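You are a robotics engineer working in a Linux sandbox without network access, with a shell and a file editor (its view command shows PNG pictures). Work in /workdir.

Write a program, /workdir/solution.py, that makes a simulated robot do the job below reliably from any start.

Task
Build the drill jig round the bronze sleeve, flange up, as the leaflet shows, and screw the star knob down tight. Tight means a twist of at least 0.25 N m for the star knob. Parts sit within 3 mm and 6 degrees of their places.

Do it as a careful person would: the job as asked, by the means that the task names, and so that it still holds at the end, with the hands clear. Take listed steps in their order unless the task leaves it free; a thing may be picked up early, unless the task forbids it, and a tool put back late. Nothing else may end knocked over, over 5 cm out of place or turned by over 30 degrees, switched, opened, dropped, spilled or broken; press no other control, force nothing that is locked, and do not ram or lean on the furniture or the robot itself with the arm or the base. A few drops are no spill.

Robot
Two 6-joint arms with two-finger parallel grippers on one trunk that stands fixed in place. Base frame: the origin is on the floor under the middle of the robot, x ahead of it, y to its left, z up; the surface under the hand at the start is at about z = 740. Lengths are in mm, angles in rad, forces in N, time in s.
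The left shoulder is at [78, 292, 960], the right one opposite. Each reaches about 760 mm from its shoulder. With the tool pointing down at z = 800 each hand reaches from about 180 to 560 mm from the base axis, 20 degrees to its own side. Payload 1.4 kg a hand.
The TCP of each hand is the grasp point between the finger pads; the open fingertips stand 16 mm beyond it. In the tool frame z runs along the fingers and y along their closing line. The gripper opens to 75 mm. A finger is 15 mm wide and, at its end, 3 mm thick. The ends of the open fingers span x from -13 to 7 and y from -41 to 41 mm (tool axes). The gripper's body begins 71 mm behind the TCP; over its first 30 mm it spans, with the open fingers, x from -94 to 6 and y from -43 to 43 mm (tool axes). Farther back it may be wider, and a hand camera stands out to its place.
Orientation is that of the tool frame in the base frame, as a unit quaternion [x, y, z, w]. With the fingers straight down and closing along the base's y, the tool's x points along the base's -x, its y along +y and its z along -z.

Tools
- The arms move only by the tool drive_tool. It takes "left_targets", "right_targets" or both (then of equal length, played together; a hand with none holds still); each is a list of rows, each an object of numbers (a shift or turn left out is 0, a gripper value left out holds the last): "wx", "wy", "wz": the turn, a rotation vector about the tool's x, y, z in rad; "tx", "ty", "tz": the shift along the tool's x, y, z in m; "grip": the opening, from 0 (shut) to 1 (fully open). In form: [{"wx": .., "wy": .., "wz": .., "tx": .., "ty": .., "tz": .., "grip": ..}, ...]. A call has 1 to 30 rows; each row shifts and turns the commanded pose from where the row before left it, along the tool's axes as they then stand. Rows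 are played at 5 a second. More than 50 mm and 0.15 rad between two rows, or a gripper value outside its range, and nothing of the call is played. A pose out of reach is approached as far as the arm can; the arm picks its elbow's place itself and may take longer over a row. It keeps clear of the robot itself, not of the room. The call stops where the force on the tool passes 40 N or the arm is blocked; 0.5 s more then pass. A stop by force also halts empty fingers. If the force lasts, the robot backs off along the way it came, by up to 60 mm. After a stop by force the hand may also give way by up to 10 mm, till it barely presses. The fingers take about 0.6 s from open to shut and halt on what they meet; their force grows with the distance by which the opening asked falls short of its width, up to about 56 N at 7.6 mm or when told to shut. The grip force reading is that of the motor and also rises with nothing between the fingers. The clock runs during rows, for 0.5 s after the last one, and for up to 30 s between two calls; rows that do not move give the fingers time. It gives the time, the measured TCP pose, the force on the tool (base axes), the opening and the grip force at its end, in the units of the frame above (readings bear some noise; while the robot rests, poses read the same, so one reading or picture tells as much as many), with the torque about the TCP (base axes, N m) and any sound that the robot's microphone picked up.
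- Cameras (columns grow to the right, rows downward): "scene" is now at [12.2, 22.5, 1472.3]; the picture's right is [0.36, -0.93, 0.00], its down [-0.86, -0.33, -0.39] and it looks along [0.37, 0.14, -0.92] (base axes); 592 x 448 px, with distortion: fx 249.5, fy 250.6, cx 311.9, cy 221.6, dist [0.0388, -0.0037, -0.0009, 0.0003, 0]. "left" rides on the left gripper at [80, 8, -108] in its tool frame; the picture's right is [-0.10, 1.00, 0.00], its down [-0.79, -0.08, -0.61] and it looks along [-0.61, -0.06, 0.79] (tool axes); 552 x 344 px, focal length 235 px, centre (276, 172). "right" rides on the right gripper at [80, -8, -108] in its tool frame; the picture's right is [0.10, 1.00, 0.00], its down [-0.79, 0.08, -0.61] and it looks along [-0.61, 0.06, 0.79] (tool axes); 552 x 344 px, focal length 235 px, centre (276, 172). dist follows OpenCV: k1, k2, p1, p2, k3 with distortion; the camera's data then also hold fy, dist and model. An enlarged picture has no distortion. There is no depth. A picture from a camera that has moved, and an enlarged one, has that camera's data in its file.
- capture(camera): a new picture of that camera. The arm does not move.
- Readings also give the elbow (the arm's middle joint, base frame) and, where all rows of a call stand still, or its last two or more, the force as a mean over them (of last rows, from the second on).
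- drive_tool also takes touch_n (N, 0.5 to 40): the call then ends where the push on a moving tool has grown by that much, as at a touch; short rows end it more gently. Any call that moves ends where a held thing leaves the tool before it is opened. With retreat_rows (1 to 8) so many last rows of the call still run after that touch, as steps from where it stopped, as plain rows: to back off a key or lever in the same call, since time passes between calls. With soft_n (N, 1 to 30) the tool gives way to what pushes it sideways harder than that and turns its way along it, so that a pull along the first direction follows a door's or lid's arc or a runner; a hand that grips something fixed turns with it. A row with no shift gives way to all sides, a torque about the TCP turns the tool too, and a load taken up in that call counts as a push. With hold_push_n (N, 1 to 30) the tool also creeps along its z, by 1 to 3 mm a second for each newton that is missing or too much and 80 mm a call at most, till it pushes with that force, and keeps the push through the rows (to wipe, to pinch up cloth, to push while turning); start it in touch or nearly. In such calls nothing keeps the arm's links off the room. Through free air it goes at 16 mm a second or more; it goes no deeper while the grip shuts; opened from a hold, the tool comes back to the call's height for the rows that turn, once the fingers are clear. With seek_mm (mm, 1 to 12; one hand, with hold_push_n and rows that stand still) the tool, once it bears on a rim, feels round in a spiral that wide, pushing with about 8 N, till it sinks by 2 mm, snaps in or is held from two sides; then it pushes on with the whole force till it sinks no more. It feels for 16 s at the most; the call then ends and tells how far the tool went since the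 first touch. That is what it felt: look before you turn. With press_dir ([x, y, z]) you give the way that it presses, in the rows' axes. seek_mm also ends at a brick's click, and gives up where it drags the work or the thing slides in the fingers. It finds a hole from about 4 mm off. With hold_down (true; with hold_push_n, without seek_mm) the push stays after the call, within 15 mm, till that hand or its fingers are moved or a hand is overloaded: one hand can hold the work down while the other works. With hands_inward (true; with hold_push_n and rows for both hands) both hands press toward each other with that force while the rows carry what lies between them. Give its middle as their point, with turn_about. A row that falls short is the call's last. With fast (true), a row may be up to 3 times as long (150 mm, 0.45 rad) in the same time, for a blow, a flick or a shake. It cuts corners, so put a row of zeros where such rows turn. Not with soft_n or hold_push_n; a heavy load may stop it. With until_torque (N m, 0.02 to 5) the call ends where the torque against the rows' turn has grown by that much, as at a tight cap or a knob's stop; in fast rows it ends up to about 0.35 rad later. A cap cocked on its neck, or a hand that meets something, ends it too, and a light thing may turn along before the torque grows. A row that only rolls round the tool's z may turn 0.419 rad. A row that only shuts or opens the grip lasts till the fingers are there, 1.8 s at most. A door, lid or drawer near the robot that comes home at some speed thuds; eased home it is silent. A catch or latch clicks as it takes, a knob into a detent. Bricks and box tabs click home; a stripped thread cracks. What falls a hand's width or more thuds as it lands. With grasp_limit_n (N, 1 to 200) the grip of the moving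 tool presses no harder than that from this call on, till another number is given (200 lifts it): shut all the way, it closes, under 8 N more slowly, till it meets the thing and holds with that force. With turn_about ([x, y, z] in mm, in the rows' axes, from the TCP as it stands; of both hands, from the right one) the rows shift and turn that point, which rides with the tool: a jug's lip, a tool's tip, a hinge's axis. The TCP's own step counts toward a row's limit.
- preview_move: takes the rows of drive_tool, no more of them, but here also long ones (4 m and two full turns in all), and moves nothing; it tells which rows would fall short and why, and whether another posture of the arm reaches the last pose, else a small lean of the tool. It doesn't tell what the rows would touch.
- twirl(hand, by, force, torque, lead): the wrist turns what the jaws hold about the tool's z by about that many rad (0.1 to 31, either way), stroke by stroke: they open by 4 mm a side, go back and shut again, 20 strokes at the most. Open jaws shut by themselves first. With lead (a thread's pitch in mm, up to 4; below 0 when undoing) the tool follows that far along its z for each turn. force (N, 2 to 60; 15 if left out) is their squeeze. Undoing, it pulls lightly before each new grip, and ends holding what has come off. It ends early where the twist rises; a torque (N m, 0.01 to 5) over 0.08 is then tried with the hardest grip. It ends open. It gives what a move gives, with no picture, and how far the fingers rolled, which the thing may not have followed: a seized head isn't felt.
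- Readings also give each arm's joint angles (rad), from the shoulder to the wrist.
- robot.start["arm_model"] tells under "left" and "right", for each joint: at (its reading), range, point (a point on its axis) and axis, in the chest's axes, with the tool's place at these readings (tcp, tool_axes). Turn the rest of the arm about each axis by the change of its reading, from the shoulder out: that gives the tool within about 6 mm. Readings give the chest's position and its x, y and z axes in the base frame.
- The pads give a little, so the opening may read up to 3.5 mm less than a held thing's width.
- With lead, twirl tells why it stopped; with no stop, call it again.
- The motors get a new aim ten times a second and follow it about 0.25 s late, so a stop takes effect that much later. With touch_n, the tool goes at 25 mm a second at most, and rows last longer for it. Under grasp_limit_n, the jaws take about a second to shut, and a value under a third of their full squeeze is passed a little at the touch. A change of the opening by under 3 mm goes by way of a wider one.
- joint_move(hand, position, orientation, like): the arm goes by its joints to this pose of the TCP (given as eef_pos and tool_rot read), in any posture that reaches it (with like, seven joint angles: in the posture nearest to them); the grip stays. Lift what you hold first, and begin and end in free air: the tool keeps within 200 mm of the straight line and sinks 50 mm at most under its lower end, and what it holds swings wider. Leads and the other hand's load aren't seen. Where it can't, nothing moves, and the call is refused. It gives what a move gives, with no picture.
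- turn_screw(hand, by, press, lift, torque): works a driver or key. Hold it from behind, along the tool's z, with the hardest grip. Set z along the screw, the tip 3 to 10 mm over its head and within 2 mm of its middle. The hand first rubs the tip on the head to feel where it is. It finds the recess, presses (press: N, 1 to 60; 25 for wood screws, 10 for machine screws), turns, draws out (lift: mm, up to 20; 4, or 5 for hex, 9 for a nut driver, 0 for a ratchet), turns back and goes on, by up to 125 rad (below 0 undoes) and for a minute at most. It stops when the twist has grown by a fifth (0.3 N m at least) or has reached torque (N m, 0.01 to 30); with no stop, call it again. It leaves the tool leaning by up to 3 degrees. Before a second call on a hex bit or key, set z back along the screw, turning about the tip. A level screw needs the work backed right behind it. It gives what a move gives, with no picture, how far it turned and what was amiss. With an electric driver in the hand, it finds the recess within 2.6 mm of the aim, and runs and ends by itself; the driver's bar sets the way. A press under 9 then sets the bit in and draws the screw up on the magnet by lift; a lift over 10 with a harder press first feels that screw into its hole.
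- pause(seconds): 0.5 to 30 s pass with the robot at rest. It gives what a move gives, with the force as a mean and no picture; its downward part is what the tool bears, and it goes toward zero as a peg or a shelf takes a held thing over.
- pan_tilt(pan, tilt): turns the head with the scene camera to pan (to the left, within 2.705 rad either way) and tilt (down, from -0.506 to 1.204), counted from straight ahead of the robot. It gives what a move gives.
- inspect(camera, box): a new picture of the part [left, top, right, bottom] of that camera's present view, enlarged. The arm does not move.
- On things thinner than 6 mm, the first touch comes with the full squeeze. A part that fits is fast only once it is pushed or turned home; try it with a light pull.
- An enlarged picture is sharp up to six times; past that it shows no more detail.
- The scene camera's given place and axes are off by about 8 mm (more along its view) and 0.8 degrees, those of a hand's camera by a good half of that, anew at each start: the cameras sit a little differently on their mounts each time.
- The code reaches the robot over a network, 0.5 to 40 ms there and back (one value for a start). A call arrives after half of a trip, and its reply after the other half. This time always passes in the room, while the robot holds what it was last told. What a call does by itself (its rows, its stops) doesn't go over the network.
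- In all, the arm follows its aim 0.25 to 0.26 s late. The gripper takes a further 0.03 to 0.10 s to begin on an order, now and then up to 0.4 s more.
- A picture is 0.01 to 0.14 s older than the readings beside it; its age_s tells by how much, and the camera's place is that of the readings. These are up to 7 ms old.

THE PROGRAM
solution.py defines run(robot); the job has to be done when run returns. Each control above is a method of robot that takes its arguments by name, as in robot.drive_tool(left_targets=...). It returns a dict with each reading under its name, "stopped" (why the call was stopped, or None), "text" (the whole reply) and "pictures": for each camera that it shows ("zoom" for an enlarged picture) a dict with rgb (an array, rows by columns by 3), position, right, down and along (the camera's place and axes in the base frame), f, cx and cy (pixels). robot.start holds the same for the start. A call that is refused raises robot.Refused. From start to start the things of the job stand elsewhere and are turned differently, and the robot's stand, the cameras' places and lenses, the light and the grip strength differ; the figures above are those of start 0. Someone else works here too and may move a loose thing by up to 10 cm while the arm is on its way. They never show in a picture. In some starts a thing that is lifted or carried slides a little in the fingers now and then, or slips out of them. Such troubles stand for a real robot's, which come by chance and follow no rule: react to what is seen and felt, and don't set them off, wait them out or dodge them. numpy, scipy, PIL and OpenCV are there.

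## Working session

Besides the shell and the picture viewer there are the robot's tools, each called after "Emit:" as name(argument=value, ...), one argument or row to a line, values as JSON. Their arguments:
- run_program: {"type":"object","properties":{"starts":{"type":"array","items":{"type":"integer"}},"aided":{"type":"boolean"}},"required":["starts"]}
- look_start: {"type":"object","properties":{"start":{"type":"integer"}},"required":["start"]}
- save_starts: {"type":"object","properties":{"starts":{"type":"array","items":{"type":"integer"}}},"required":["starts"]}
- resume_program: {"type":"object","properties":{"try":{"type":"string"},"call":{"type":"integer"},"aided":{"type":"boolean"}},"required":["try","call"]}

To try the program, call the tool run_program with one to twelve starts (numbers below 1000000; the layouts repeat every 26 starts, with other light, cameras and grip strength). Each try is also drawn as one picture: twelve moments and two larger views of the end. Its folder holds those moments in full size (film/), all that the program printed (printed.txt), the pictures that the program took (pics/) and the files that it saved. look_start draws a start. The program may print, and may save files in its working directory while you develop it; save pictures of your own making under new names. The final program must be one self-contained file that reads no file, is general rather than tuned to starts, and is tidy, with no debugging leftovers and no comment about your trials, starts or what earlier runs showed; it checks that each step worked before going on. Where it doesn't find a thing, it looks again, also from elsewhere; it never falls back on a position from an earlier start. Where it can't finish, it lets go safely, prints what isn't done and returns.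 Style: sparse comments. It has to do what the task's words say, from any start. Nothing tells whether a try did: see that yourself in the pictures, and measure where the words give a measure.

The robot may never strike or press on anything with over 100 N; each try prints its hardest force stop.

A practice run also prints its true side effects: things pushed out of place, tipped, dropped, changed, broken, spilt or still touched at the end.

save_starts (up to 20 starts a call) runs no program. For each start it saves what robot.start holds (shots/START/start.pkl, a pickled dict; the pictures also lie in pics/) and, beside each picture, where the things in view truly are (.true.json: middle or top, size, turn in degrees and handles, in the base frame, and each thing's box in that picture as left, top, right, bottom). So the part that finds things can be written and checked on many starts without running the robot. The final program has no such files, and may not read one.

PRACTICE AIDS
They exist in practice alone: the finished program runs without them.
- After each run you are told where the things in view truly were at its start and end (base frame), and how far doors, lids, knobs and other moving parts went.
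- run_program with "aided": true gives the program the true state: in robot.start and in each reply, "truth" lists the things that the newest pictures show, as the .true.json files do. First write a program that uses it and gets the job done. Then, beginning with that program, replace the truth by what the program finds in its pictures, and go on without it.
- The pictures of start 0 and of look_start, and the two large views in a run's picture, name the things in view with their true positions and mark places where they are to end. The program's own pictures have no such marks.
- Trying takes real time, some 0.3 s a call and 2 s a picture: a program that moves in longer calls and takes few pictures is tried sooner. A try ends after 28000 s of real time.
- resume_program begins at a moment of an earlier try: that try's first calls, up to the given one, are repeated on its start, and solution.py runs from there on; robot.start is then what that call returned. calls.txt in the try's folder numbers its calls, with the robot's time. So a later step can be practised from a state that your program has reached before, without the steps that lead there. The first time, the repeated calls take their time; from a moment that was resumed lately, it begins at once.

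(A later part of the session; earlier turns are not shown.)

View /workdir/runs/003_start0/pics/002_zoom.png

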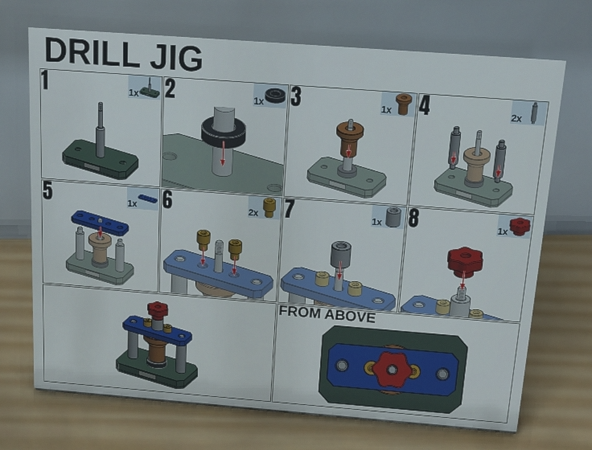

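View /workdir/pics/a.png

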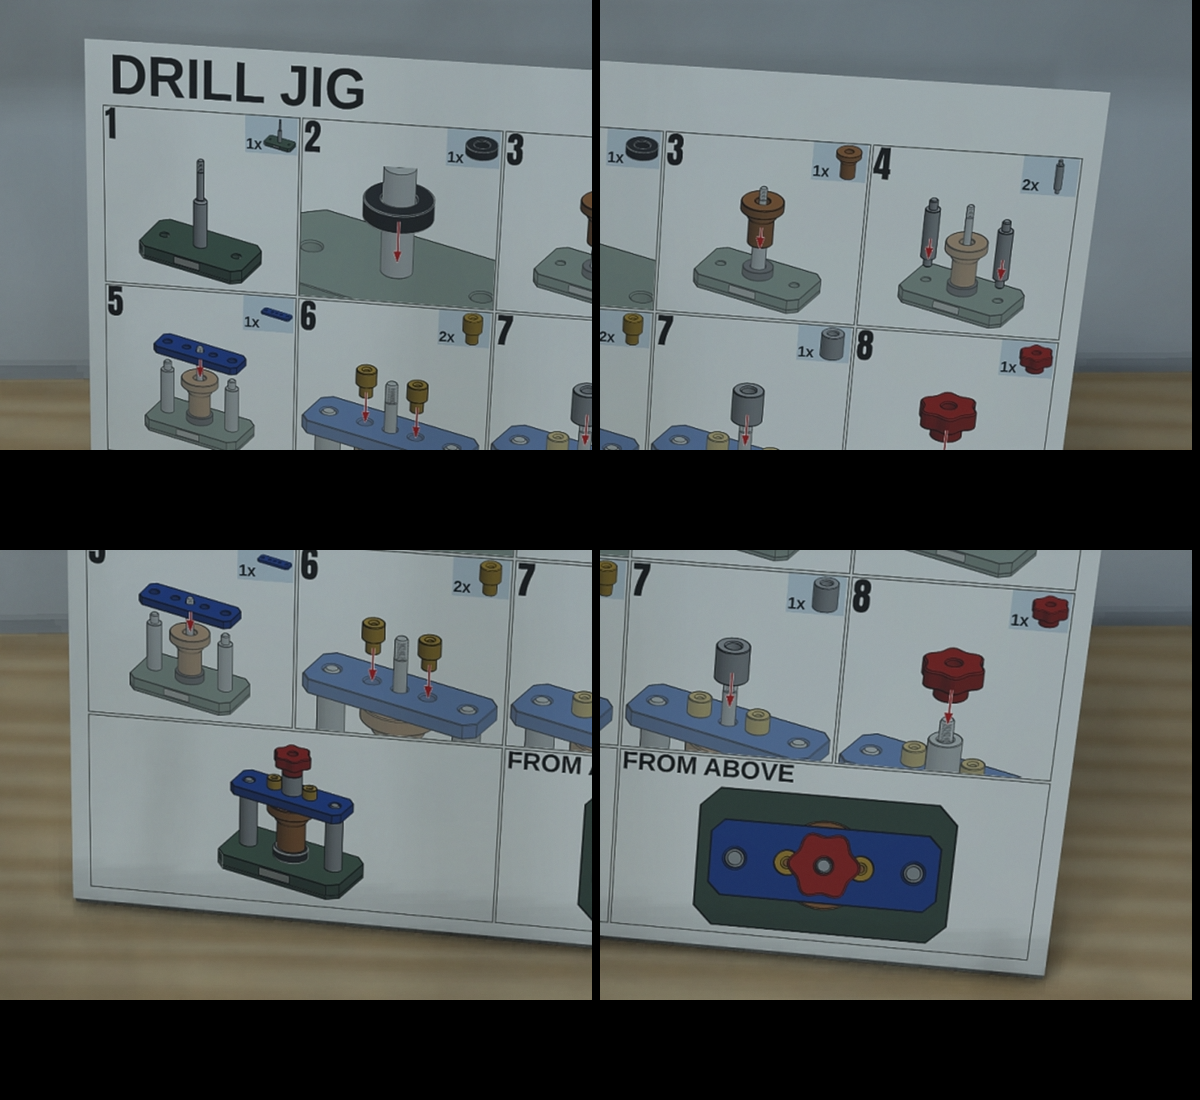

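View /workdir/pics/b.png

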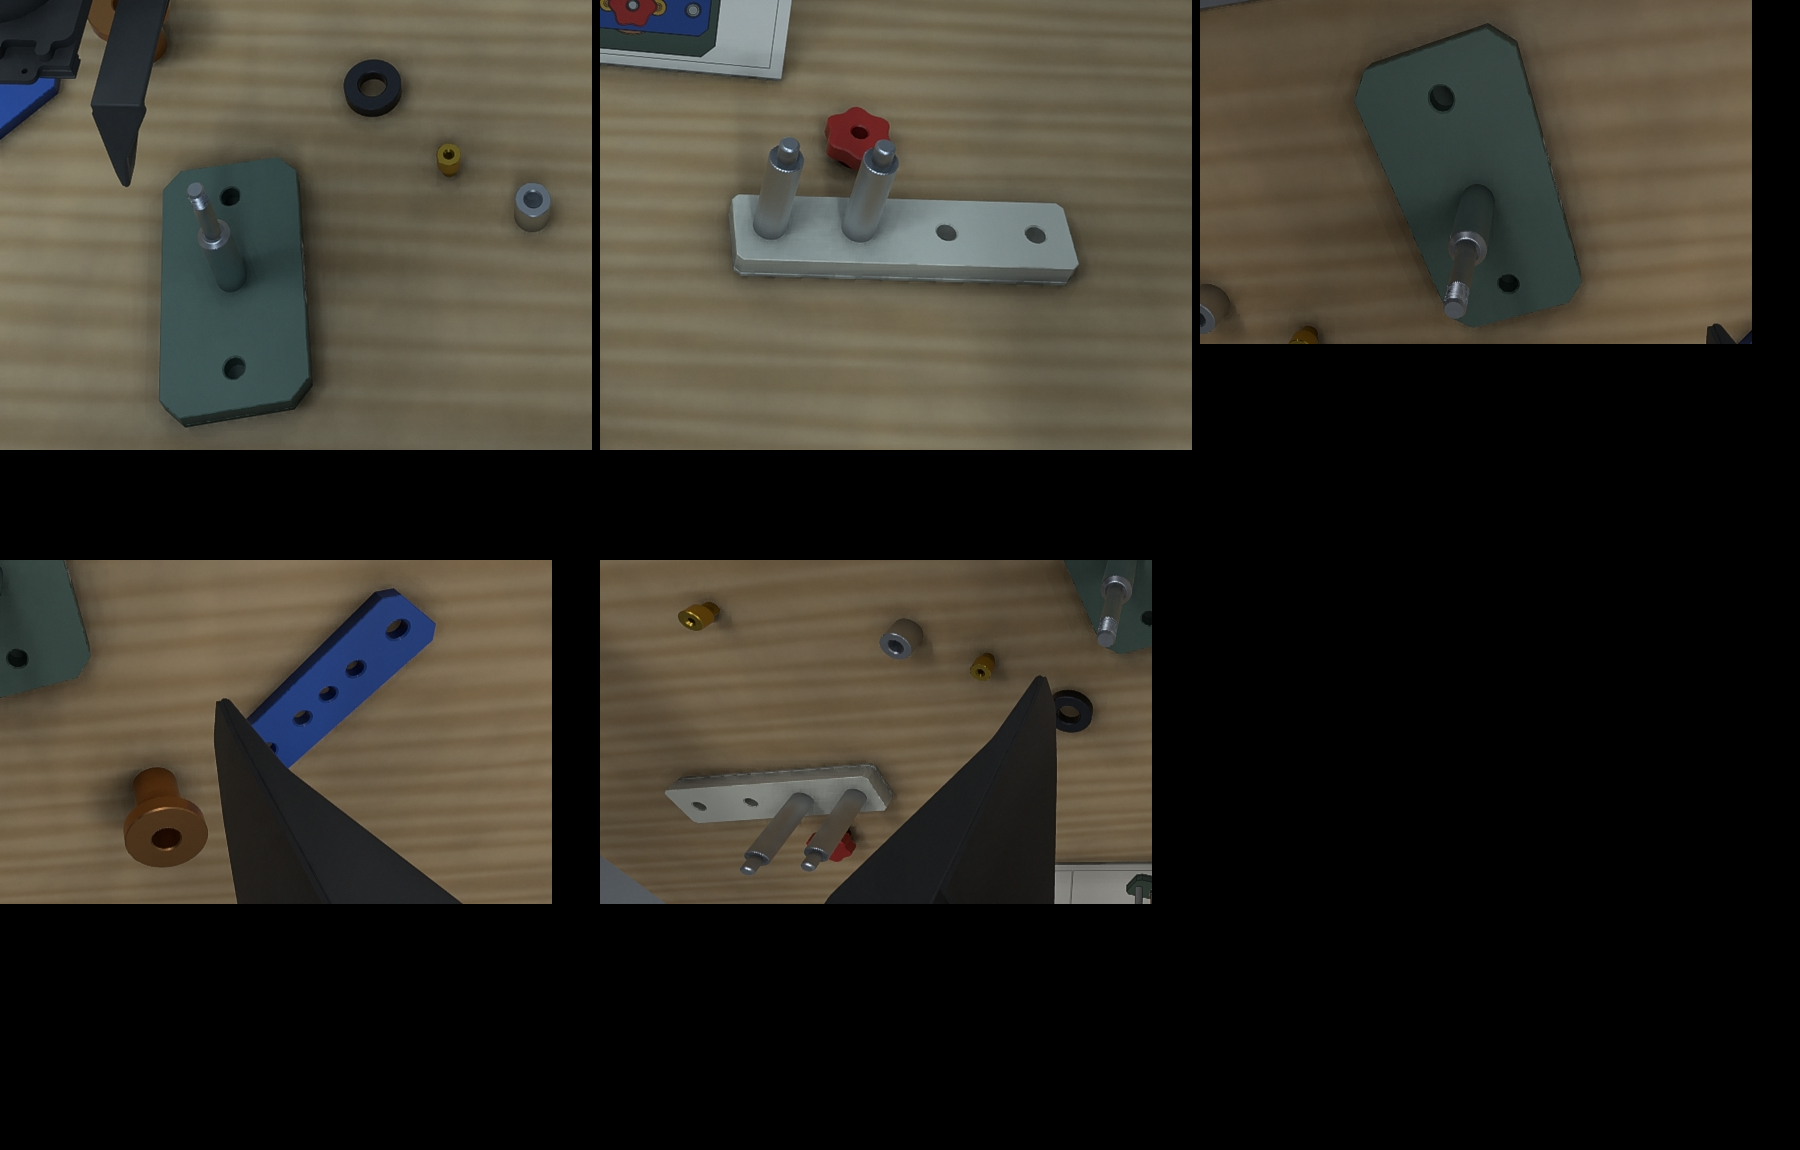

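```bash
cd /workdir; python3 - <<'E'
import json,pickle,glob
import numpy as np
from PIL import Image
W=Image.new('RGB',(592*4,448*4))
for s in range(13):
    T={}
    st=pickle.load(open(f'shots/{s}/start.pkl','rb'))
    th=[]
    for c in ['scene','left','right']:
        for t in json.load(open(f'shots/{s}/pics/000_{c}.true.json'))['things']:
            if not any(u['name']==t['name'] and u['centre']==t['centre'] for u in th): th.append(t)
    print('---',s,st['left_eef_pos'],st['right_eef_pos'],st['head pan, tilt'],st['chest position'])
    for t in th: print('  ',t['name'],t['centre'],t['size'],t['yaw'],t['tilt'],t['foot_top_z'])
    W.paste(Image.fromarray(st['pictures']['scene']['rgb']),((s%4)*592,(s//4)*448))
W.save('pics/a.png')
E
```

```text
--- 0 [277.3, 186.7, 1010.5] [279.9, -433.6, 963.3] [0.368, 1.168] [0.1, 0.1, 959.8]
   jig base [319.0, 145.0, 814.0] [160.0, 90.0, 148.0] -171.0 0 [740.0, 888.0]
   rest ring [464.0, 63.0, 746.0] [42.0, 42.0, 12.0] 159.0 0 [740.0, 752.0]
   bronze sleeve [504.0, 238.0, 771.0] [58.0, 58.0, 62.0] -69.0 0 [740.0, 802.0]
   guide pillar [529.0, -174.0, 796.0] [21.0, 21.0, 101.0] -92.0 0 [746.0, 847.0]
   drill bush [327.0, -195.0, 752.0] [17.0, 17.0, 24.0] -138.0 0 [740.0, 764.0]
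   guide pillar [526.0, -230.0, 796.0] [21.0, 21.0, 101.0] -92.0 0 [746.0, 847.0]
   drill bush [402.0, 7.0, 752.0] [17.0, 17.0, 24.0] 160.0 0 [740.0, 764.0]
   bush plate [433.0, 356.0, 746.0] [144.0, 50.0, 12.0] -41.0 0 [740.0, 752.0]
   clamping collar [368.0, -50.0, 753.0] [24.0, 24.0, 26.0] -83.0 0 [740.0, 766.0]
   star knob [600.0, -243.0, 753.0] [46.0, 41.0, 26.0] 175.0 0 [740.0, 766.0]
   pillar holder [525.0, -258.0, 750.0] [212.0, 50.0, 20.0] -92.0 0 [740.0, 760.0]
--- 1 [312.8, 242.1, 1027.3] [290.4, -424.9, 964.5] [0.337, 0.981] [-0.1, -0.0, 959.9]
   jig base [337.0, 122.0, 814.0] [160.0, 90.0, 148.0] -179.0 0 [740.0, 888.0]
   rest ring [448.0, 223.0, 746.0] [42.0, 42.0, 12.0] 97.0 0 [740.0, 752.0]
   bronze sleeve [461.0, 396.0, 771.0] [58.0, 58.0, 62.0] -18.0 0 [740.0, 802.0]
   guide pillar [500.0, -147.0, 796.0] [21.0, 21.0, 101.0] -90.0 0 [746.0, 847.0]
   drill bush [309.0, -113.0, 752.0] [17.0, 17.0, 24.0] 124.0 0 [740.0, 764.0]
   guide pillar [500.0, -203.0, 796.0] [21.0, 21.0, 101.0] -90.0 0 [746.0, 847.0]
   drill bush [551.0, -77.0, 752.0] [17.0, 17.0, 24.0] -136.0 0 [740.0, 764.0]
   bush plate [535.0, 64.0, 746.0] [144.0, 50.0, 12.0] -81.0 0 [740.0, 752.0]
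   clamping collar [354.0, 11.0, 753.0] [24.0, 24.0, 26.0] 117.0 0 [740.0, 766.0]
   star knob [441.0, -60.0, 753.0] [46.0, 41.0, 26.0] 171.0 0 [740.0, 766.0]
   pillar holder [500.0, -231.0, 750.0] [212.0, 50.0, 20.0] -90.0 0 [740.0, 760.0]
--- 2 [285.4, 425.8, 963.5] [324.8, -225.0, 966.2] [0.026, 1.094] [0.1, 0.1, 960.0]
   jig base [352.0, -245.0, 814.0] [160.0, 90.0, 148.0] -114.0 0 [740.0, 888.0]
   rest ring [529.0, 453.0, 746.0] [42.0, 42.0, 12.0] 98.0 0 [740.0, 752.0]
   bronze sleeve [294.0, 238.0, 771.0] [58.0, 58.0, 62.0] 139.0 0 [740.0, 802.0]
   guide pillar [491.0, -157.0, 796.0] [21.0, 21.0, 101.0] -89.0 0 [746.0, 847.0]
   drill bush [550.0, -211.0, 752.0] [17.0, 17.0, 24.0] 11.0 0 [740.0, 764.0]
   guide pillar [492.0, -213.0, 796.0] [21.0, 21.0, 101.0] -89.0 0 [746.0, 847.0]
   drill bush [546.0, -34.0, 752.0] [17.0, 17.0, 24.0] 100.0 0 [740.0, 764.0]
   bush plate [503.0, 179.0, 746.0] [144.0, 50.0, 12.0] 111.0 0 [740.0, 752.0]
   clamping collar [502.0, 65.0, 753.0] [24.0, 24.0, 26.0] 95.0 0 [740.0, 766.0]
   star knob [283.0, 3.0, 753.0] [46.0, 41.0, 26.0] 25.0 0 [740.0, 766.0]
   pillar holder [492.0, -241.0, 750.0] [212.0, 50.0, 20.0] -89.0 0 [740.0, 760.0]
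--- 3 [269.0, 288.9, 964.7] [302.0, -389.9, 985.2] [0.182, 0.997] [0.1, 0.0, 960.0]
   jig base [437.0, 110.0, 814.0] [160.0, 90.0, 148.0] -175.0 0 [740.0, 888.0]
   rest ring [284.0, 372.0, 746.0] [42.0, 42.0, 12.0] 130.0 0 [740.0, 752.0]
   guide pillar [494.0, -25.0, 796.0] [21.0, 21.0, 101.0] -86.0 0 [746.0, 847.0]
   drill bush [594.0, 103.0, 752.0] [17.0, 17.0, 24.0] -163.0 0 [740.0, 764.0]
   guide pillar [498.0, -81.0, 796.0] [21.0, 21.0, 101.0] -86.0 0 [746.0, 847.0]
   drill bush [428.0, -10.0, 752.0] [17.0, 17.0, 24.0] -56.0 0 [740.0, 764.0]
   bush plate [393.0, 528.0, 746.0] [144.0, 50.0, 12.0] -79.0 0 [740.0, 752.0]
   clamping collar [510.0, 228.0, 753.0] [24.0, 24.0, 26.0] -126.0 0 [740.0, 766.0]
   star knob [307.0, -33.0, 753.0] [46.0, 41.0, 26.0] -55.0 0 [740.0, 766.0]
   pillar holder [500.0, -109.0, 750.0] [212.0, 50.0, 20.0] -86.0 0 [740.0, 760.0]
--- 4 [260.5, 84.3, 989.5] [294.9, -156.9, 991.3] [-0.086, 0.962] [0.1, 0.1, 959.9]
   jig base [584.0, 14.0, 814.0] [160.0, 90.0, 148.0] 173.0 0 [740.0, 888.0]
   rest ring [414.0, -17.0, 746.0] [42.0, 42.0, 12.0] 35.0 0 [740.0, 752.0]
   bronze sleeve [415.0, 251.0, 771.0] [58.0, 58.0, 62.0] 107.0 0 [740.0, 802.0]
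   guide pillar [623.0, -144.0, 796.0] [21.0, 21.0, 101.0] -96.0 0 [746.0, 847.0]
   drill bush [463.0, -413.0, 752.0] [17.0, 17.0, 24.0] 85.0 0 [740.0, 764.0]
   guide pillar [618.0, -200.0, 796.0] [21.0, 21.0, 101.0] -96.0 0 [746.0, 847.0]
   drill bush [357.0, -19.0, 752.0] [17.0, 17.0, 24.0] 56.0 0 [740.0, 764.0]
   bush plate [476.0, 152.0, 746.0] [144.0, 50.0, 12.0] 17.0 0 [740.0, 752.0]
   clamping collar [328.0, -288.0, 753.0] [24.0, 24.0, 26.0] -1.0 0 [740.0, 766.0]
   star knob [413.0, -217.0, 753.0] [46.0, 41.0, 26.0] -4.0 0 [740.0, 766.0]
   pillar holder [615.0, -228.0, 750.0] [212.0, 50.0, 20.0] -96.0 0 [740.0, 760.0]
--- 5 [290.1, 266.2, 1029.3] [299.9, -395.1, 962.0] [0.482, 1.049] [-0.1, 0.0, 960.1]
   jig base [648.0, 210.0, 814.0] [160.0, 90.0, 148.0] 129.0 0 [740.0, 888.0]
   rest ring [574.0, 529.0, 746.0] [42.0, 42.0, 12.0] -90.0 0 [740.0, 752.0]
   bronze sleeve [495.0, 245.0, 771.0] [58.0, 58.0, 62.0] 41.0 0 [740.0, 802.0]
   guide pillar [551.0, 39.0, 796.0] [21.0, 21.0, 101.0] -104.0 0 [746.0, 847.0]
   drill bush [460.0, 154.0, 752.0] [17.0, 17.0, 24.0] -34.0 0 [740.0, 764.0]
   guide pillar [537.0, -15.0, 796.0] [21.0, 21.0, 101.0] -104.0 0 [746.0, 847.0]
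   drill bush [519.0, 158.0, 752.0] [17.0, 17.0, 24.0] 18.0 0 [740.0, 764.0]
   bush plate [388.0, 520.0, 746.0] [144.0, 50.0, 12.0] -105.0 0 [740.0, 752.0]
   clamping collar [428.0, 32.0, 753.0] [24.0, 24.0, 26.0] 72.0 0 [740.0, 766.0]
   star knob [389.0, 187.0, 753.0] [46.0, 41.0, 26.0] 0.0 0 [740.0, 766.0]
--- 6 [330.0, 364.7, 965.9] [308.1, -369.7, 961.2] [0.211, 0.857] [0.0, -0.0, 959.8]
   jig base [551.0, 250.0, 814.0] [160.0, 90.0, 148.0] -127.0 0 [740.0, 888.0]
   rest ring [427.0, 71.0, 746.0] [42.0, 42.0, 12.0] -67.0 0 [740.0, 752.0]
   bronze sleeve [359.0, 362.0, 771.0] [58.0, 58.0, 62.0] 129.0 0 [740.0, 802.0]
   guide pillar [609.0, 47.0, 796.0] [21.0, 21.0, 101.0] -81.0 0 [746.0, 847.0]
   drill bush [467.0, 15.0, 752.0] [17.0, 17.0, 24.0] 143.0 0 [740.0, 764.0]
   guide pillar [617.0, -9.0, 796.0] [21.0, 21.0, 101.0] -81.0 0 [746.0, 847.0]
   drill bush [349.0, 146.0, 752.0] [17.0, 17.0, 24.0] -55.0 0 [740.0, 764.0]
   bush plate [521.0, 504.0, 746.0] [144.0, 50.0, 12.0] 120.0 0 [740.0, 752.0]
   clamping collar [415.0, 146.0, 753.0] [24.0, 24.0, 26.0] 30.0 0 [740.0, 766.0]
   star knob [422.0, 232.0, 753.0] [46.0, 41.0, 26.0] 166.0 0 [740.0, 766.0]
--- 7 [312.5, 117.3, 966.7] [314.5, -112.4, 965.9] [0.246, 1.058] [-0.0, -0.2, 960.1]
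   jig base [464.0, 93.0, 814.0] [160.0, 90.0, 148.0] 81.0 0 [740.0, 888.0]
   rest ring [539.0, -55.0, 746.0] [42.0, 42.0, 12.0] 149.0 0 [740.0, 752.0]
   bronze sleeve [428.0, 250.0, 771.0] [58.0, 58.0, 62.0] -129.0 0 [740.0, 802.0]
   guide pillar [569.0, -139.0, 796.0] [21.0, 21.0, 101.0] -115.0 0 [746.0, 847.0]
   drill bush [615.0, -43.0, 752.0] [17.0, 17.0, 24.0] -28.0 0 [740.0, 764.0]
   guide pillar [545.0, -190.0, 796.0] [21.0, 21.0, 101.0] -115.0 0 [746.0, 847.0]
   drill bush [350.0, -222.0, 752.0] [17.0, 17.0, 24.0] 95.0 0 [740.0, 764.0]
   bush plate [467.0, 401.0, 746.0] [144.0, 50.0, 12.0] -103.0 0 [740.0, 752.0]
   clamping collar [388.0, -95.0, 753.0] [24.0, 24.0, 26.0] 117.0 0 [740.0, 766.0]
   star knob [409.0, -249.0, 753.0] [46.0, 41.0, 26.0] -159.0 0 [740.0, 766.0]
   pillar holder [533.0, -215.0, 750.0] [212.0, 50.0, 20.0] -115.0 0 [740.0, 760.0]
--- 8 [309.7, 237.3, 1012.4] [286.4, -425.7, 992.7] [0.431, 1.126] [0.0, 0.1, 960.2]
   jig base [370.0, 143.0, 814.0] [160.0, 90.0, 148.0] 47.0 0 [740.0, 888.0]
   rest ring [357.0, 471.0, 746.0] [42.0, 42.0, 12.0] 129.0 0 [740.0, 752.0]
   bronze sleeve [376.0, 317.0, 771.0] [58.0, 58.0, 62.0] 72.0 0 [740.0, 802.0]
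   guide pillar [529.0, -36.0, 796.0] [21.0, 21.0, 101.0] -80.0 0 [746.0, 847.0]
   drill bush [429.0, -49.0, 752.0] [17.0, 17.0, 24.0] 93.0 0 [740.0, 764.0]
   guide pillar [538.0, -92.0, 796.0] [21.0, 21.0, 101.0] -80.0 0 [746.0, 847.0]
   drill bush [323.0, -163.0, 752.0] [17.0, 17.0, 24.0] 44.0 0 [740.0, 764.0]
   bush plate [620.0, 284.0, 746.0] [144.0, 50.0, 12.0] -24.0 0 [740.0, 752.0]
   clamping collar [581.0, 45.0, 753.0] [24.0, 24.0, 26.0] 142.0 0 [740.0, 766.0]
   star knob [643.0, -66.0, 753.0] [46.0, 41.0, 26.0] -151.0 0 [740.0, 766.0]
--- 9 [259.2, 80.3, 1002.9] [280.1, -181.9, 1019.7] [0.037, 0.951] [0.3, -0.2, 960.1]
   jig base [377.0, 101.0, 814.0] [160.0, 90.0, 148.0] 134.0 0 [740.0, 888.0]
   rest ring [430.0, 262.0, 746.0] [42.0, 42.0, 12.0] 158.0 0 [740.0, 752.0]
   bronze sleeve [519.0, 24.0, 771.0] [58.0, 58.0, 62.0] -20.0 0 [740.0, 802.0]
   guide pillar [522.0, -112.0, 796.0] [21.0, 21.0, 101.0] -88.0 0 [746.0, 847.0]
   drill bush [396.0, -138.0, 752.0] [17.0, 17.0, 24.0] 100.0 0 [740.0, 764.0]
   guide pillar [524.0, -168.0, 796.0] [21.0, 21.0, 101.0] -88.0 0 [746.0, 847.0]
   drill bush [738.0, -299.0, 752.0] [17.0, 17.0, 24.0] -172.0 0 [740.0, 764.0]
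   bush plate [584.0, 298.0, 746.0] [144.0, 50.0, 12.0] 173.0 0 [740.0, 752.0]
   clamping collar [424.0, -203.0, 753.0] [24.0, 24.0, 26.0] -35.0 0 [740.0, 766.0]
   star knob [418.0, -305.0, 753.0] [46.0, 41.0, 26.0] 133.0 0 [740.0, 766.0]
   pillar holder [525.0, -196.0, 750.0] [212.0, 50.0, 20.0] -88.0 0 [740.0, 760.0]
--- 10 [303.9, 137.1, 965.9] [270.8, -447.6, 1010.1] [-0.047, 1.201] [-0.0, -0.0, 960.2]
   jig base [487.0, 265.0, 814.0] [160.0, 90.0, 148.0] -11.0 0 [740.0, 888.0]
   rest ring [515.0, 391.0, 746.0] [42.0, 42.0, 12.0] 15.0 0 [740.0, 752.0]
   bronze sleeve [266.0, 165.0, 771.0] [58.0, 58.0, 62.0] 116.0 0 [740.0, 802.0]
   guide pillar [463.0, -87.0, 796.0] [21.0, 21.0, 101.0] -89.0 0 [746.0, 847.0]
   drill bush [557.0, -290.0, 752.0] [17.0, 17.0, 24.0] -56.0 0 [740.0, 764.0]
   guide pillar [464.0, -143.0, 796.0] [21.0, 21.0, 101.0] -89.0 0 [746.0, 847.0]
   drill bush [354.0, -186.0, 752.0] [17.0, 17.0, 24.0] 136.0 0 [740.0, 764.0]
   bush plate [498.0, 82.0, 746.0] [144.0, 50.0, 12.0] -159.0 0 [740.0, 752.0]
   clamping collar [342.0, -79.0, 753.0] [24.0, 24.0, 26.0] 169.0 0 [740.0, 766.0]
   star knob [615.0, -196.0, 753.0] [46.0, 41.0, 26.0] -131.0 0 [740.0, 766.0]
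   pillar holder [464.0, -171.0, 750.0] [212.0, 50.0, 20.0] -89.0 0 [740.0, 760.0]
   leaflet [705.0, 110.0, 873.0] [420.0, 193.0, 265.0] -91.0 0 [740.0, 1005.0]
--- 11 [318.9, 404.1, 1016.1] [312.3, -356.8, 986.5] [0.557, 1.042] [0.2, 0.2, 960.0]
   jig base [461.0, 186.0, 814.0] [160.0, 90.0, 148.0] -35.0 0 [740.0, 888.0]
   rest ring [332.0, 323.0, 746.0] [42.0, 42.0, 12.0] 63.0 0 [740.0, 752.0]
   bronze sleeve [363.0, 551.0, 771.0] [58.0, 58.0, 62.0] -127.0 0 [740.0, 802.0]
   guide pillar [612.0, 164.0, 796.0] [21.0, 21.0, 101.0] -83.0 0 [746.0, 847.0]
   drill bush [335.0, 51.0, 752.0] [17.0, 17.0, 24.0] -117.0 0 [740.0, 764.0]
   guide pillar [619.0, 109.0, 796.0] [21.0, 21.0, 101.0] -83.0 0 [746.0, 847.0]
   drill bush [538.0, -18.0, 752.0] [17.0, 17.0, 24.0] -75.0 0 [740.0, 764.0]
   bush plate [580.0, 506.0, 746.0] [144.0, 50.0, 12.0] 94.0 0 [740.0, 752.0]
   clamping collar [478.0, 340.0, 753.0] [24.0, 24.0, 26.0] 165.0 0 [740.0, 766.0]
   star knob [422.0, -27.0, 753.0] [46.0, 41.0, 26.0] 168.0 0 [740.0, 766.0]
--- 12 [281.4, 179.6, 1023.8] [293.3, -410.4, 963.5] [0.077, 1.026] [-0.2, 0.0, 960.0]
   jig base [400.0, 137.0, 814.0] [160.0, 90.0, 148.0] -100.0 0 [740.0, 888.0]
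   rest ring [375.0, 294.0, 746.0] [42.0, 42.0, 12.0] 46.0 0 [740.0, 752.0]
   bronze sleeve [464.0, 295.0, 771.0] [58.0, 58.0, 62.0] -106.0 0 [740.0, 802.0]
   guide pillar [546.0, -63.0, 796.0] [21.0, 21.0, 101.0] -78.0 0 [746.0, 847.0]
   drill bush [352.0, -6.0, 752.0] [17.0, 17.0, 24.0] 42.0 0 [740.0, 764.0]
   guide pillar [558.0, -118.0, 796.0] [21.0, 21.0, 101.0] -78.0 0 [746.0, 847.0]
   drill bush [391.0, -36.0, 752.0] [17.0, 17.0, 24.0] -122.0 0 [740.0, 764.0]
   bush plate [576.0, 241.0, 746.0] [144.0, 50.0, 12.0] 64.0 0 [740.0, 752.0]
   clamping collar [610.0, 101.0, 753.0] [24.0, 24.0, 26.0] -108.0 0 [740.0, 766.0]
   star knob [675.0, -148.0, 753.0] [46.0, 41.0, 26.0] 87.0 0 [740.0, 766.0]
   pillar holder [564.0, -145.0, 750.0] [212.0, 50.0, 20.0] -78.0 0 [740.0, 760.0]
```

View /workdir/pics/a.png

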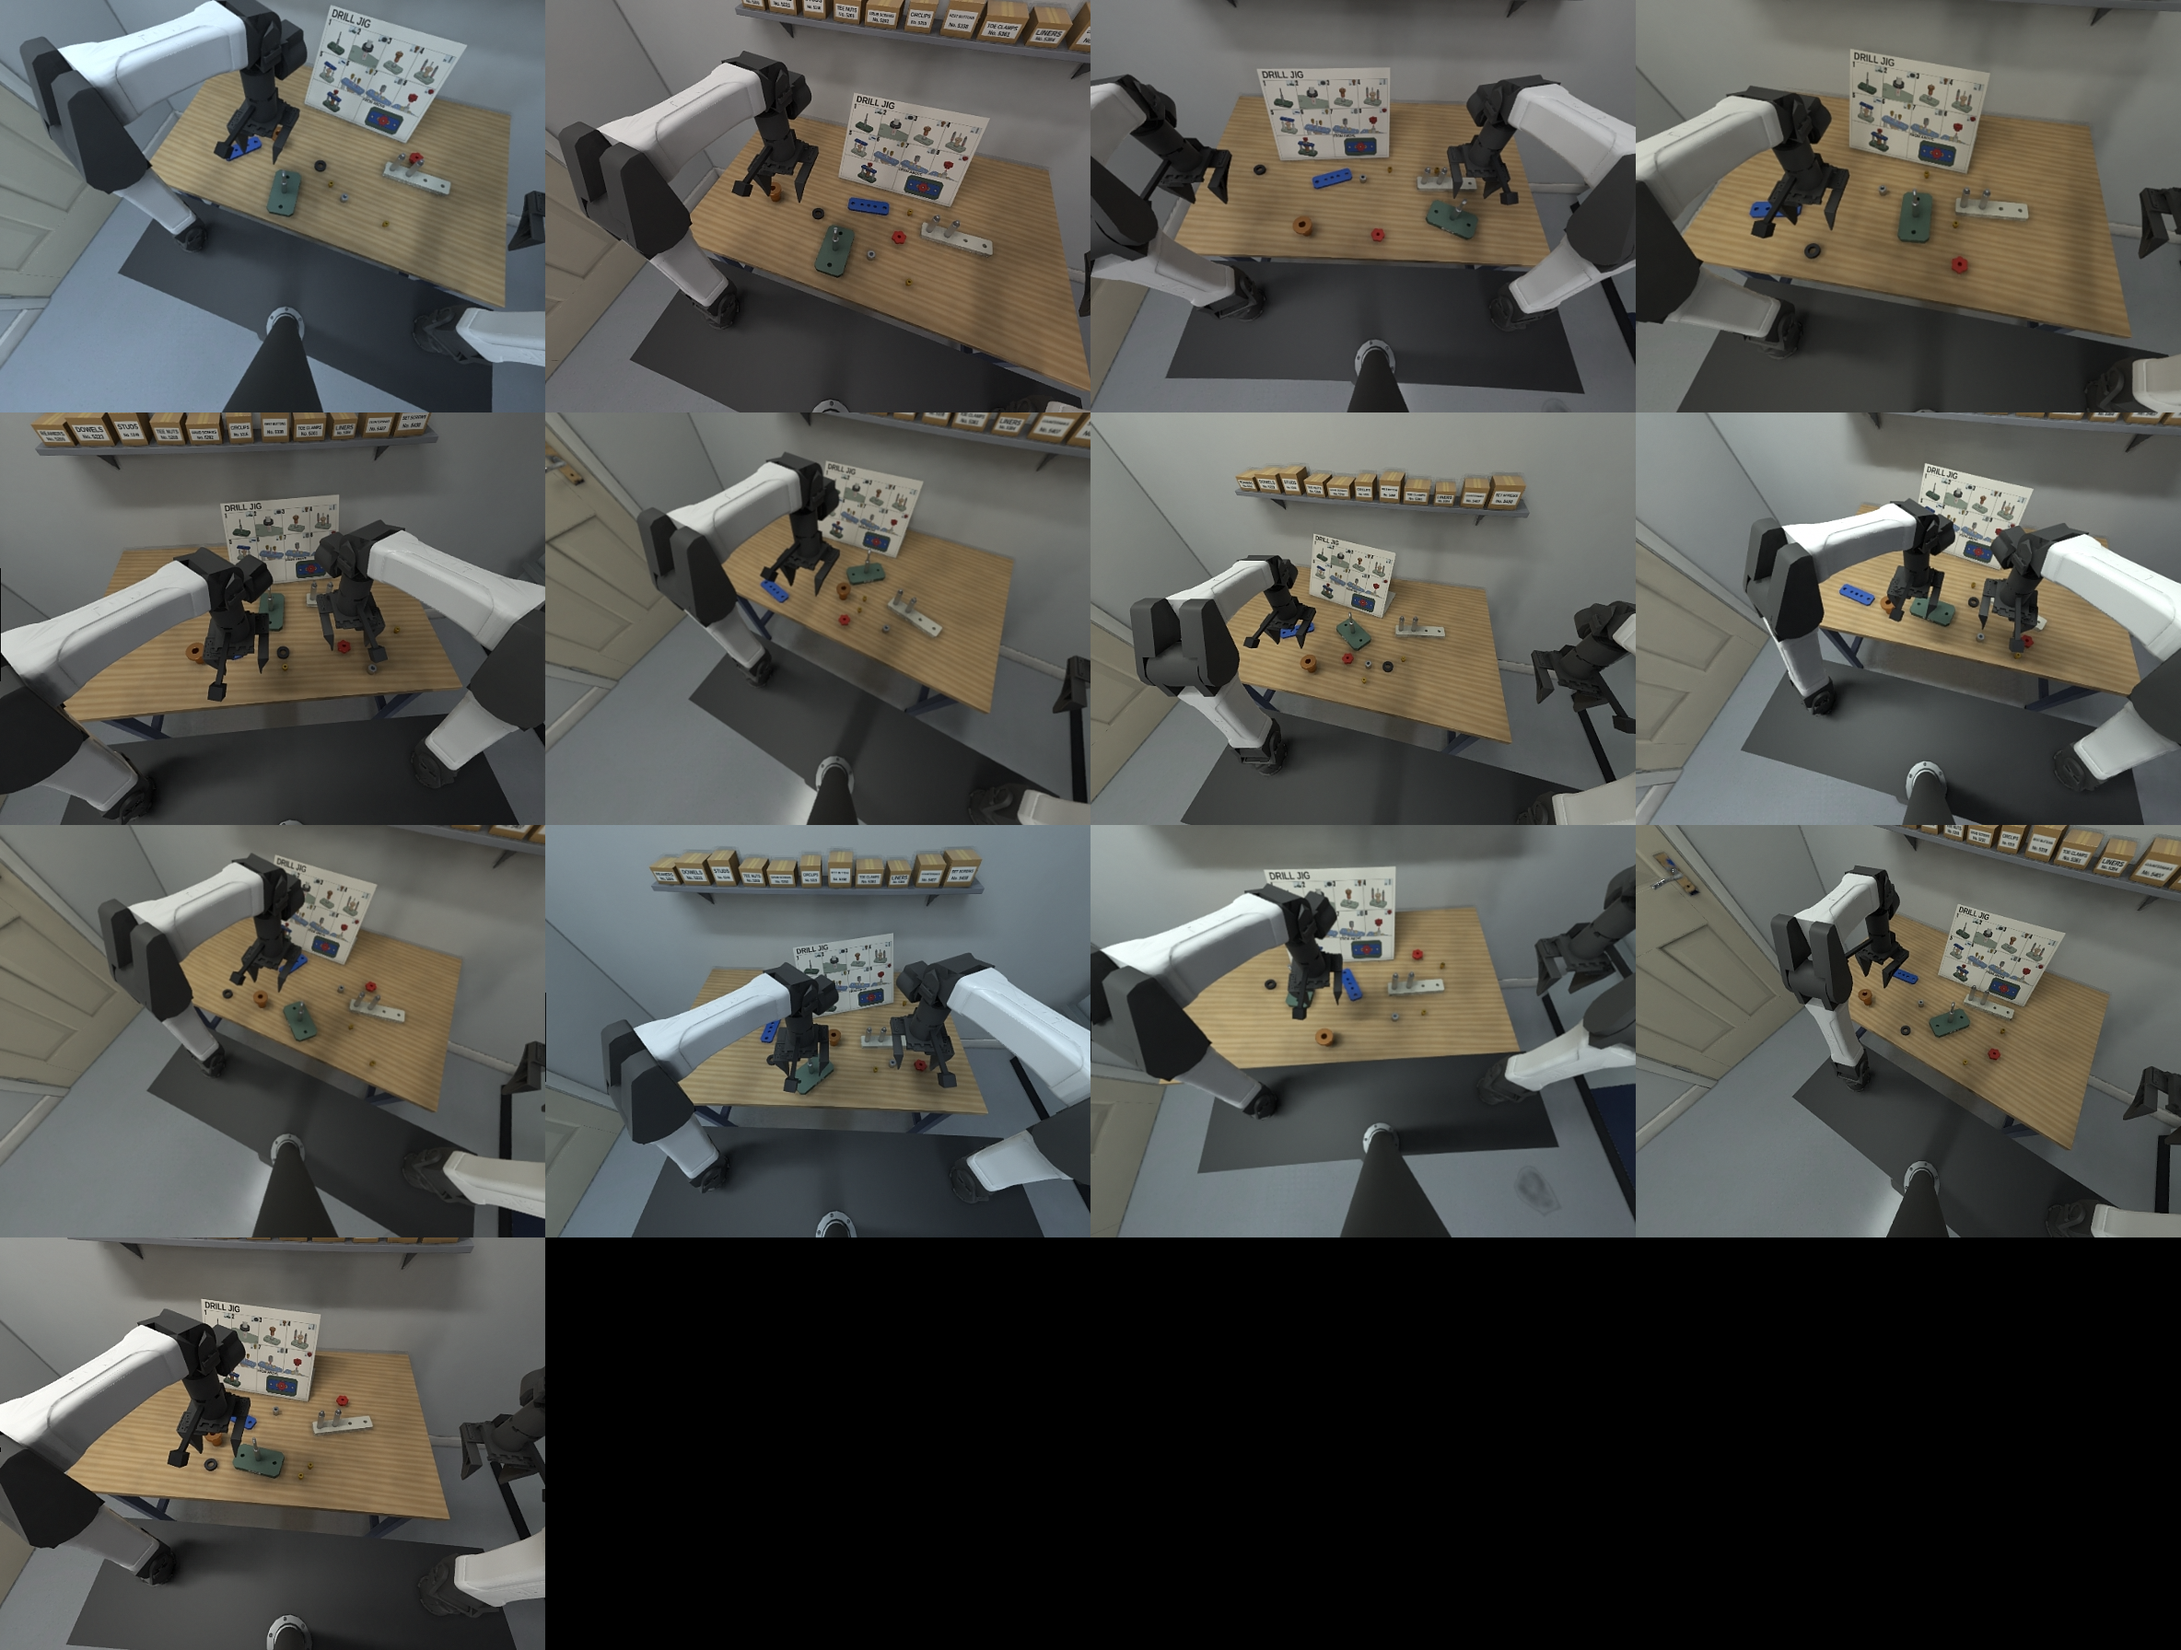

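```bash
cd /workdir; cat > solution.py <<'E'
import numpy as np, time
from scipy.spatial.transform import Rotation as Rot
np.set_printoptions(precision=2,suppress=True,linewidth=200)
def show(tag,r,h='left'):
    print(tag,'t',r['clock'],r[h+'_eef_pos'],r[h+'_tool_rot'],'F',r[h+'_contact_force'],'q',r[h+'_joint angles'],r['stopped'],list(r['pictures']))
def run(robot):
    show('start',robot.start)
    t=time.time()
    r=robot.drive_tool(left_targets=[{'tx':-0.03,'tz':0.02}]*3); show('a',r); print(r['text']); print(time.time()-t)
    r=robot.drive_tool(left_targets=[{}]*3); show('still',r)
    r=robot.drive_tool(left_targets=[{}]*3); show('still',r)
    for ax in ['tx','ty','tz']:
        for sg in [1,-1]:
            for i in range(8):
                r=robot.drive_tool(left_targets=[{ax:sg*0.001}]); show(ax+str(sg),r)
    print(time.time()-t)
    r=robot.preview_move(left_targets=[{'tx':-0.3}]); print(r['text']); print(r.keys())
    r=robot.joint_move(hand='left',position=[350,200,950],orientation=[0,1,0,0]); show('jm',r); print(r['text'])
    r=robot.drive_tool(left_targets=[{}]*3); show('still',r)
E
```

```text
(no output)
```

Emit:
run_program(
  starts=[0],
)

```text
start 0: the program ran to its end; ended at 40 s after 54 calls; force stops 0; side effects: none; picture: runs/004_start0/film.png
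truly, at the start (base frame, mm): jig base middle [319.0, 145.0, 814.0], turned -171.0 degrees; rest ring middle [464.0, 63.0, 746.0], turned 159.0 degrees; bronze sleeve middle [504.0, 238.0, 771.0], turned -69.0 degrees; guide pillar middle [529.0, -174.0, 796.0], turned -92.0 degrees; drill bush middle [327.0, -195.0, 752.0], turned -138.0 degrees; guide pillar middle [526.0, -230.0, 796.0], turned -92.0 degrees; drill bush middle [402.0, 7.0, 752.0], turned 160.0 degrees; bush plate middle [433.0, 356.0, 746.0], turned -41.0 degrees; clamping collar middle [368.0, -50.0, 753.0], turned -83.0 degrees; star knob middle [600.0, -243.0, 753.0], turned 175.0 degrees; pillar holder middle [525.0, -258.0, 750.0], turned -92.0 degrees
truly, at the end (base frame, mm): jig base middle [319.0, 145.0, 814.0], turned -171.0 degrees; rest ring middle [464.0, 63.0, 746.0], turned 159.0 degrees; bronze sleeve middle [504.0, 238.0, 771.0], turned -69.0 degrees; guide pillar middle [529.0, -174.0, 796.0], turned -92.0 degrees; drill bush middle [327.0, -195.0, 752.0], turned -138.0 degrees; guide pillar middle [526.0, -230.0, 796.0], turned -92.0 degrees; drill bush middle [402.0, 7.0, 752.0], turned 160.0 degrees; bush plate middle [433.0, 356.0, 746.0], turned -41.0 degrees; clamping collar middle [368.0, -50.0, 753.0], turned -83.0 degrees; star knob middle [600.0, -243.0, 753.0], turned 175.0 degrees; pillar holder middle [525.0, -258.0, 750.0], turned -92.0 degrees
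949.5] [0.003, 1.0, -0.005, 0.008] F [-0.4, 0.3, 1.3] q [0.309, 0.365, 0.0, 1.511, 1.248, 1.567, 0.302] None []
tz-1 t 33.2 [368.2, 187.4, 949.5] [0.003, 1.0, -0.005, 0.007] F [0.5, 0.6, 1.4] q [0.309, 0.365, 0.0, 1.511, 1.25, 1.567, 0.302] None []
tz-1 t 33.9 [368.1, 187.4, 949.6] [0.003, 1.0, -0.005, 0.007] F [0.2, -0.4, 0.9] q [0.309, 0.365, 0.0, 1.511, 1.25, 1.567, 0.302] None []
tz-1 t 34.6 [368.0, 187.4, 949.6] [0.003, 1.0, -0.005, 0.007] F [-2.0, 1.1, 0.5] q [0.309, 0.365, 0.0, 1.511, 1.25, 1.567, 0.302] None []
tz-1 t 35.4 [368.1, 187.4, 949.5] [0.003, 1.0, -0.005, 0.007] F [-1.3, 0.9, 0.7] q [0.309, 0.365, 0.0, 1.511, 1.25, 1.567, 0.302] None []
tz-1 t 36.1 [368.0, 187.4, 949.6] [0.003, 1.0, -0.005, 0.007] F [-1.3, -0.1, 0.4] q [0.309, 0.365, 0.0, 1.511, 1.25, 1.567, 0.302] None []
tz-1 t 36.8 [367.9, 187.5, 949.7] [0.003, 1.0, -0.005, 0.007] F [-2.3, 1.7, -1.0] q [0.309, 0.365, 0.0, 1.511, 1.251, 1.567, 0.302] None []
tz-1 t 37.5 [367.8, 187.5, 949.4] [0.003, 1.0, -0.004, 0.006] F [-2.6, 1.1, -1.8] q [0.309, 0.365, 0.0, 1.511, 1.251, 1.567, 0.302] None []
tz-1 t 38.3 [367.9, 187.7, 950.8] [0.003, 1.0, -0.004, 0.006] F [-3.2, 1.4, -1.1] q [0.307, 0.365, 0.0, 1.506, 1.255, 1.567, 0.302] None []
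17.517485857009888
left hand would fall short: row 1 (row 1: joint 4 at its end (1 is at the shoulder); short by 200.0 mm and 0.0 rad; no clear posture reaches the last pose from here)
dict_keys(['stopped', 'text', 'left hand would fall short', 'pictures'])
jm t 39.1 [350.2, 198.4, 947.6] [0.001, 1.0, 0.0, -0.006] F [4.6, -1.7, 1.4] q [0.295, 0.311, 0.0, 1.595, 1.248, 1.567, 0.293] None []
clock: 39.1
left_eef_pos: [350.2, 198.4, 947.6]
left_tool_rot: [0.001, 1.0, 0.0, -0.006]
left_contact_force: [4.6, -1.7, 1.4]
left_torque: [0.03, 0.07, 0.08]
left_gripper_width: 74.8
left_finger_force: 0.1
left_joint angles: [0.295, 0.311, 0.0, 1.595, 1.248, 1.567, 0.293]
left_elbow: [157.7, 269.9, 1210.4]
right_eef_pos: [280.0, -433.6, 963.3]
right_tool_rot: [0.002, 1.0, -0.001, -0.003]
right_contact_force: [0.2, 0.9, -0.3]
right_torque: [0.01, 0.0, 0.02]
right_gripper_width: 75.1
right_finger_force: 0.0
right_joint angles: [-0.466, 0.098, 0.0, 1.791, 1.258, 1.576, -0.463]
right_elbow: [104.2, -320.9, 1222.6]
chest position: [0.1, 0.1, 959.8]
chest axes: [[1.0, 0.0, 0.0], [0.0, 1.0, 0.0], [0.0, 0.0, 1.0]]
head pan, tilt: [0.368, 1.168]
still t 40.2 [350.0, 198.4, 947.5] [0.001, 1.0, 0.0, -0.006] F [3.5, -1.6, 0.4] q [0.295, 0.312, 0.0, 1.595, 1.248, 1.567, 0.293] None []
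```

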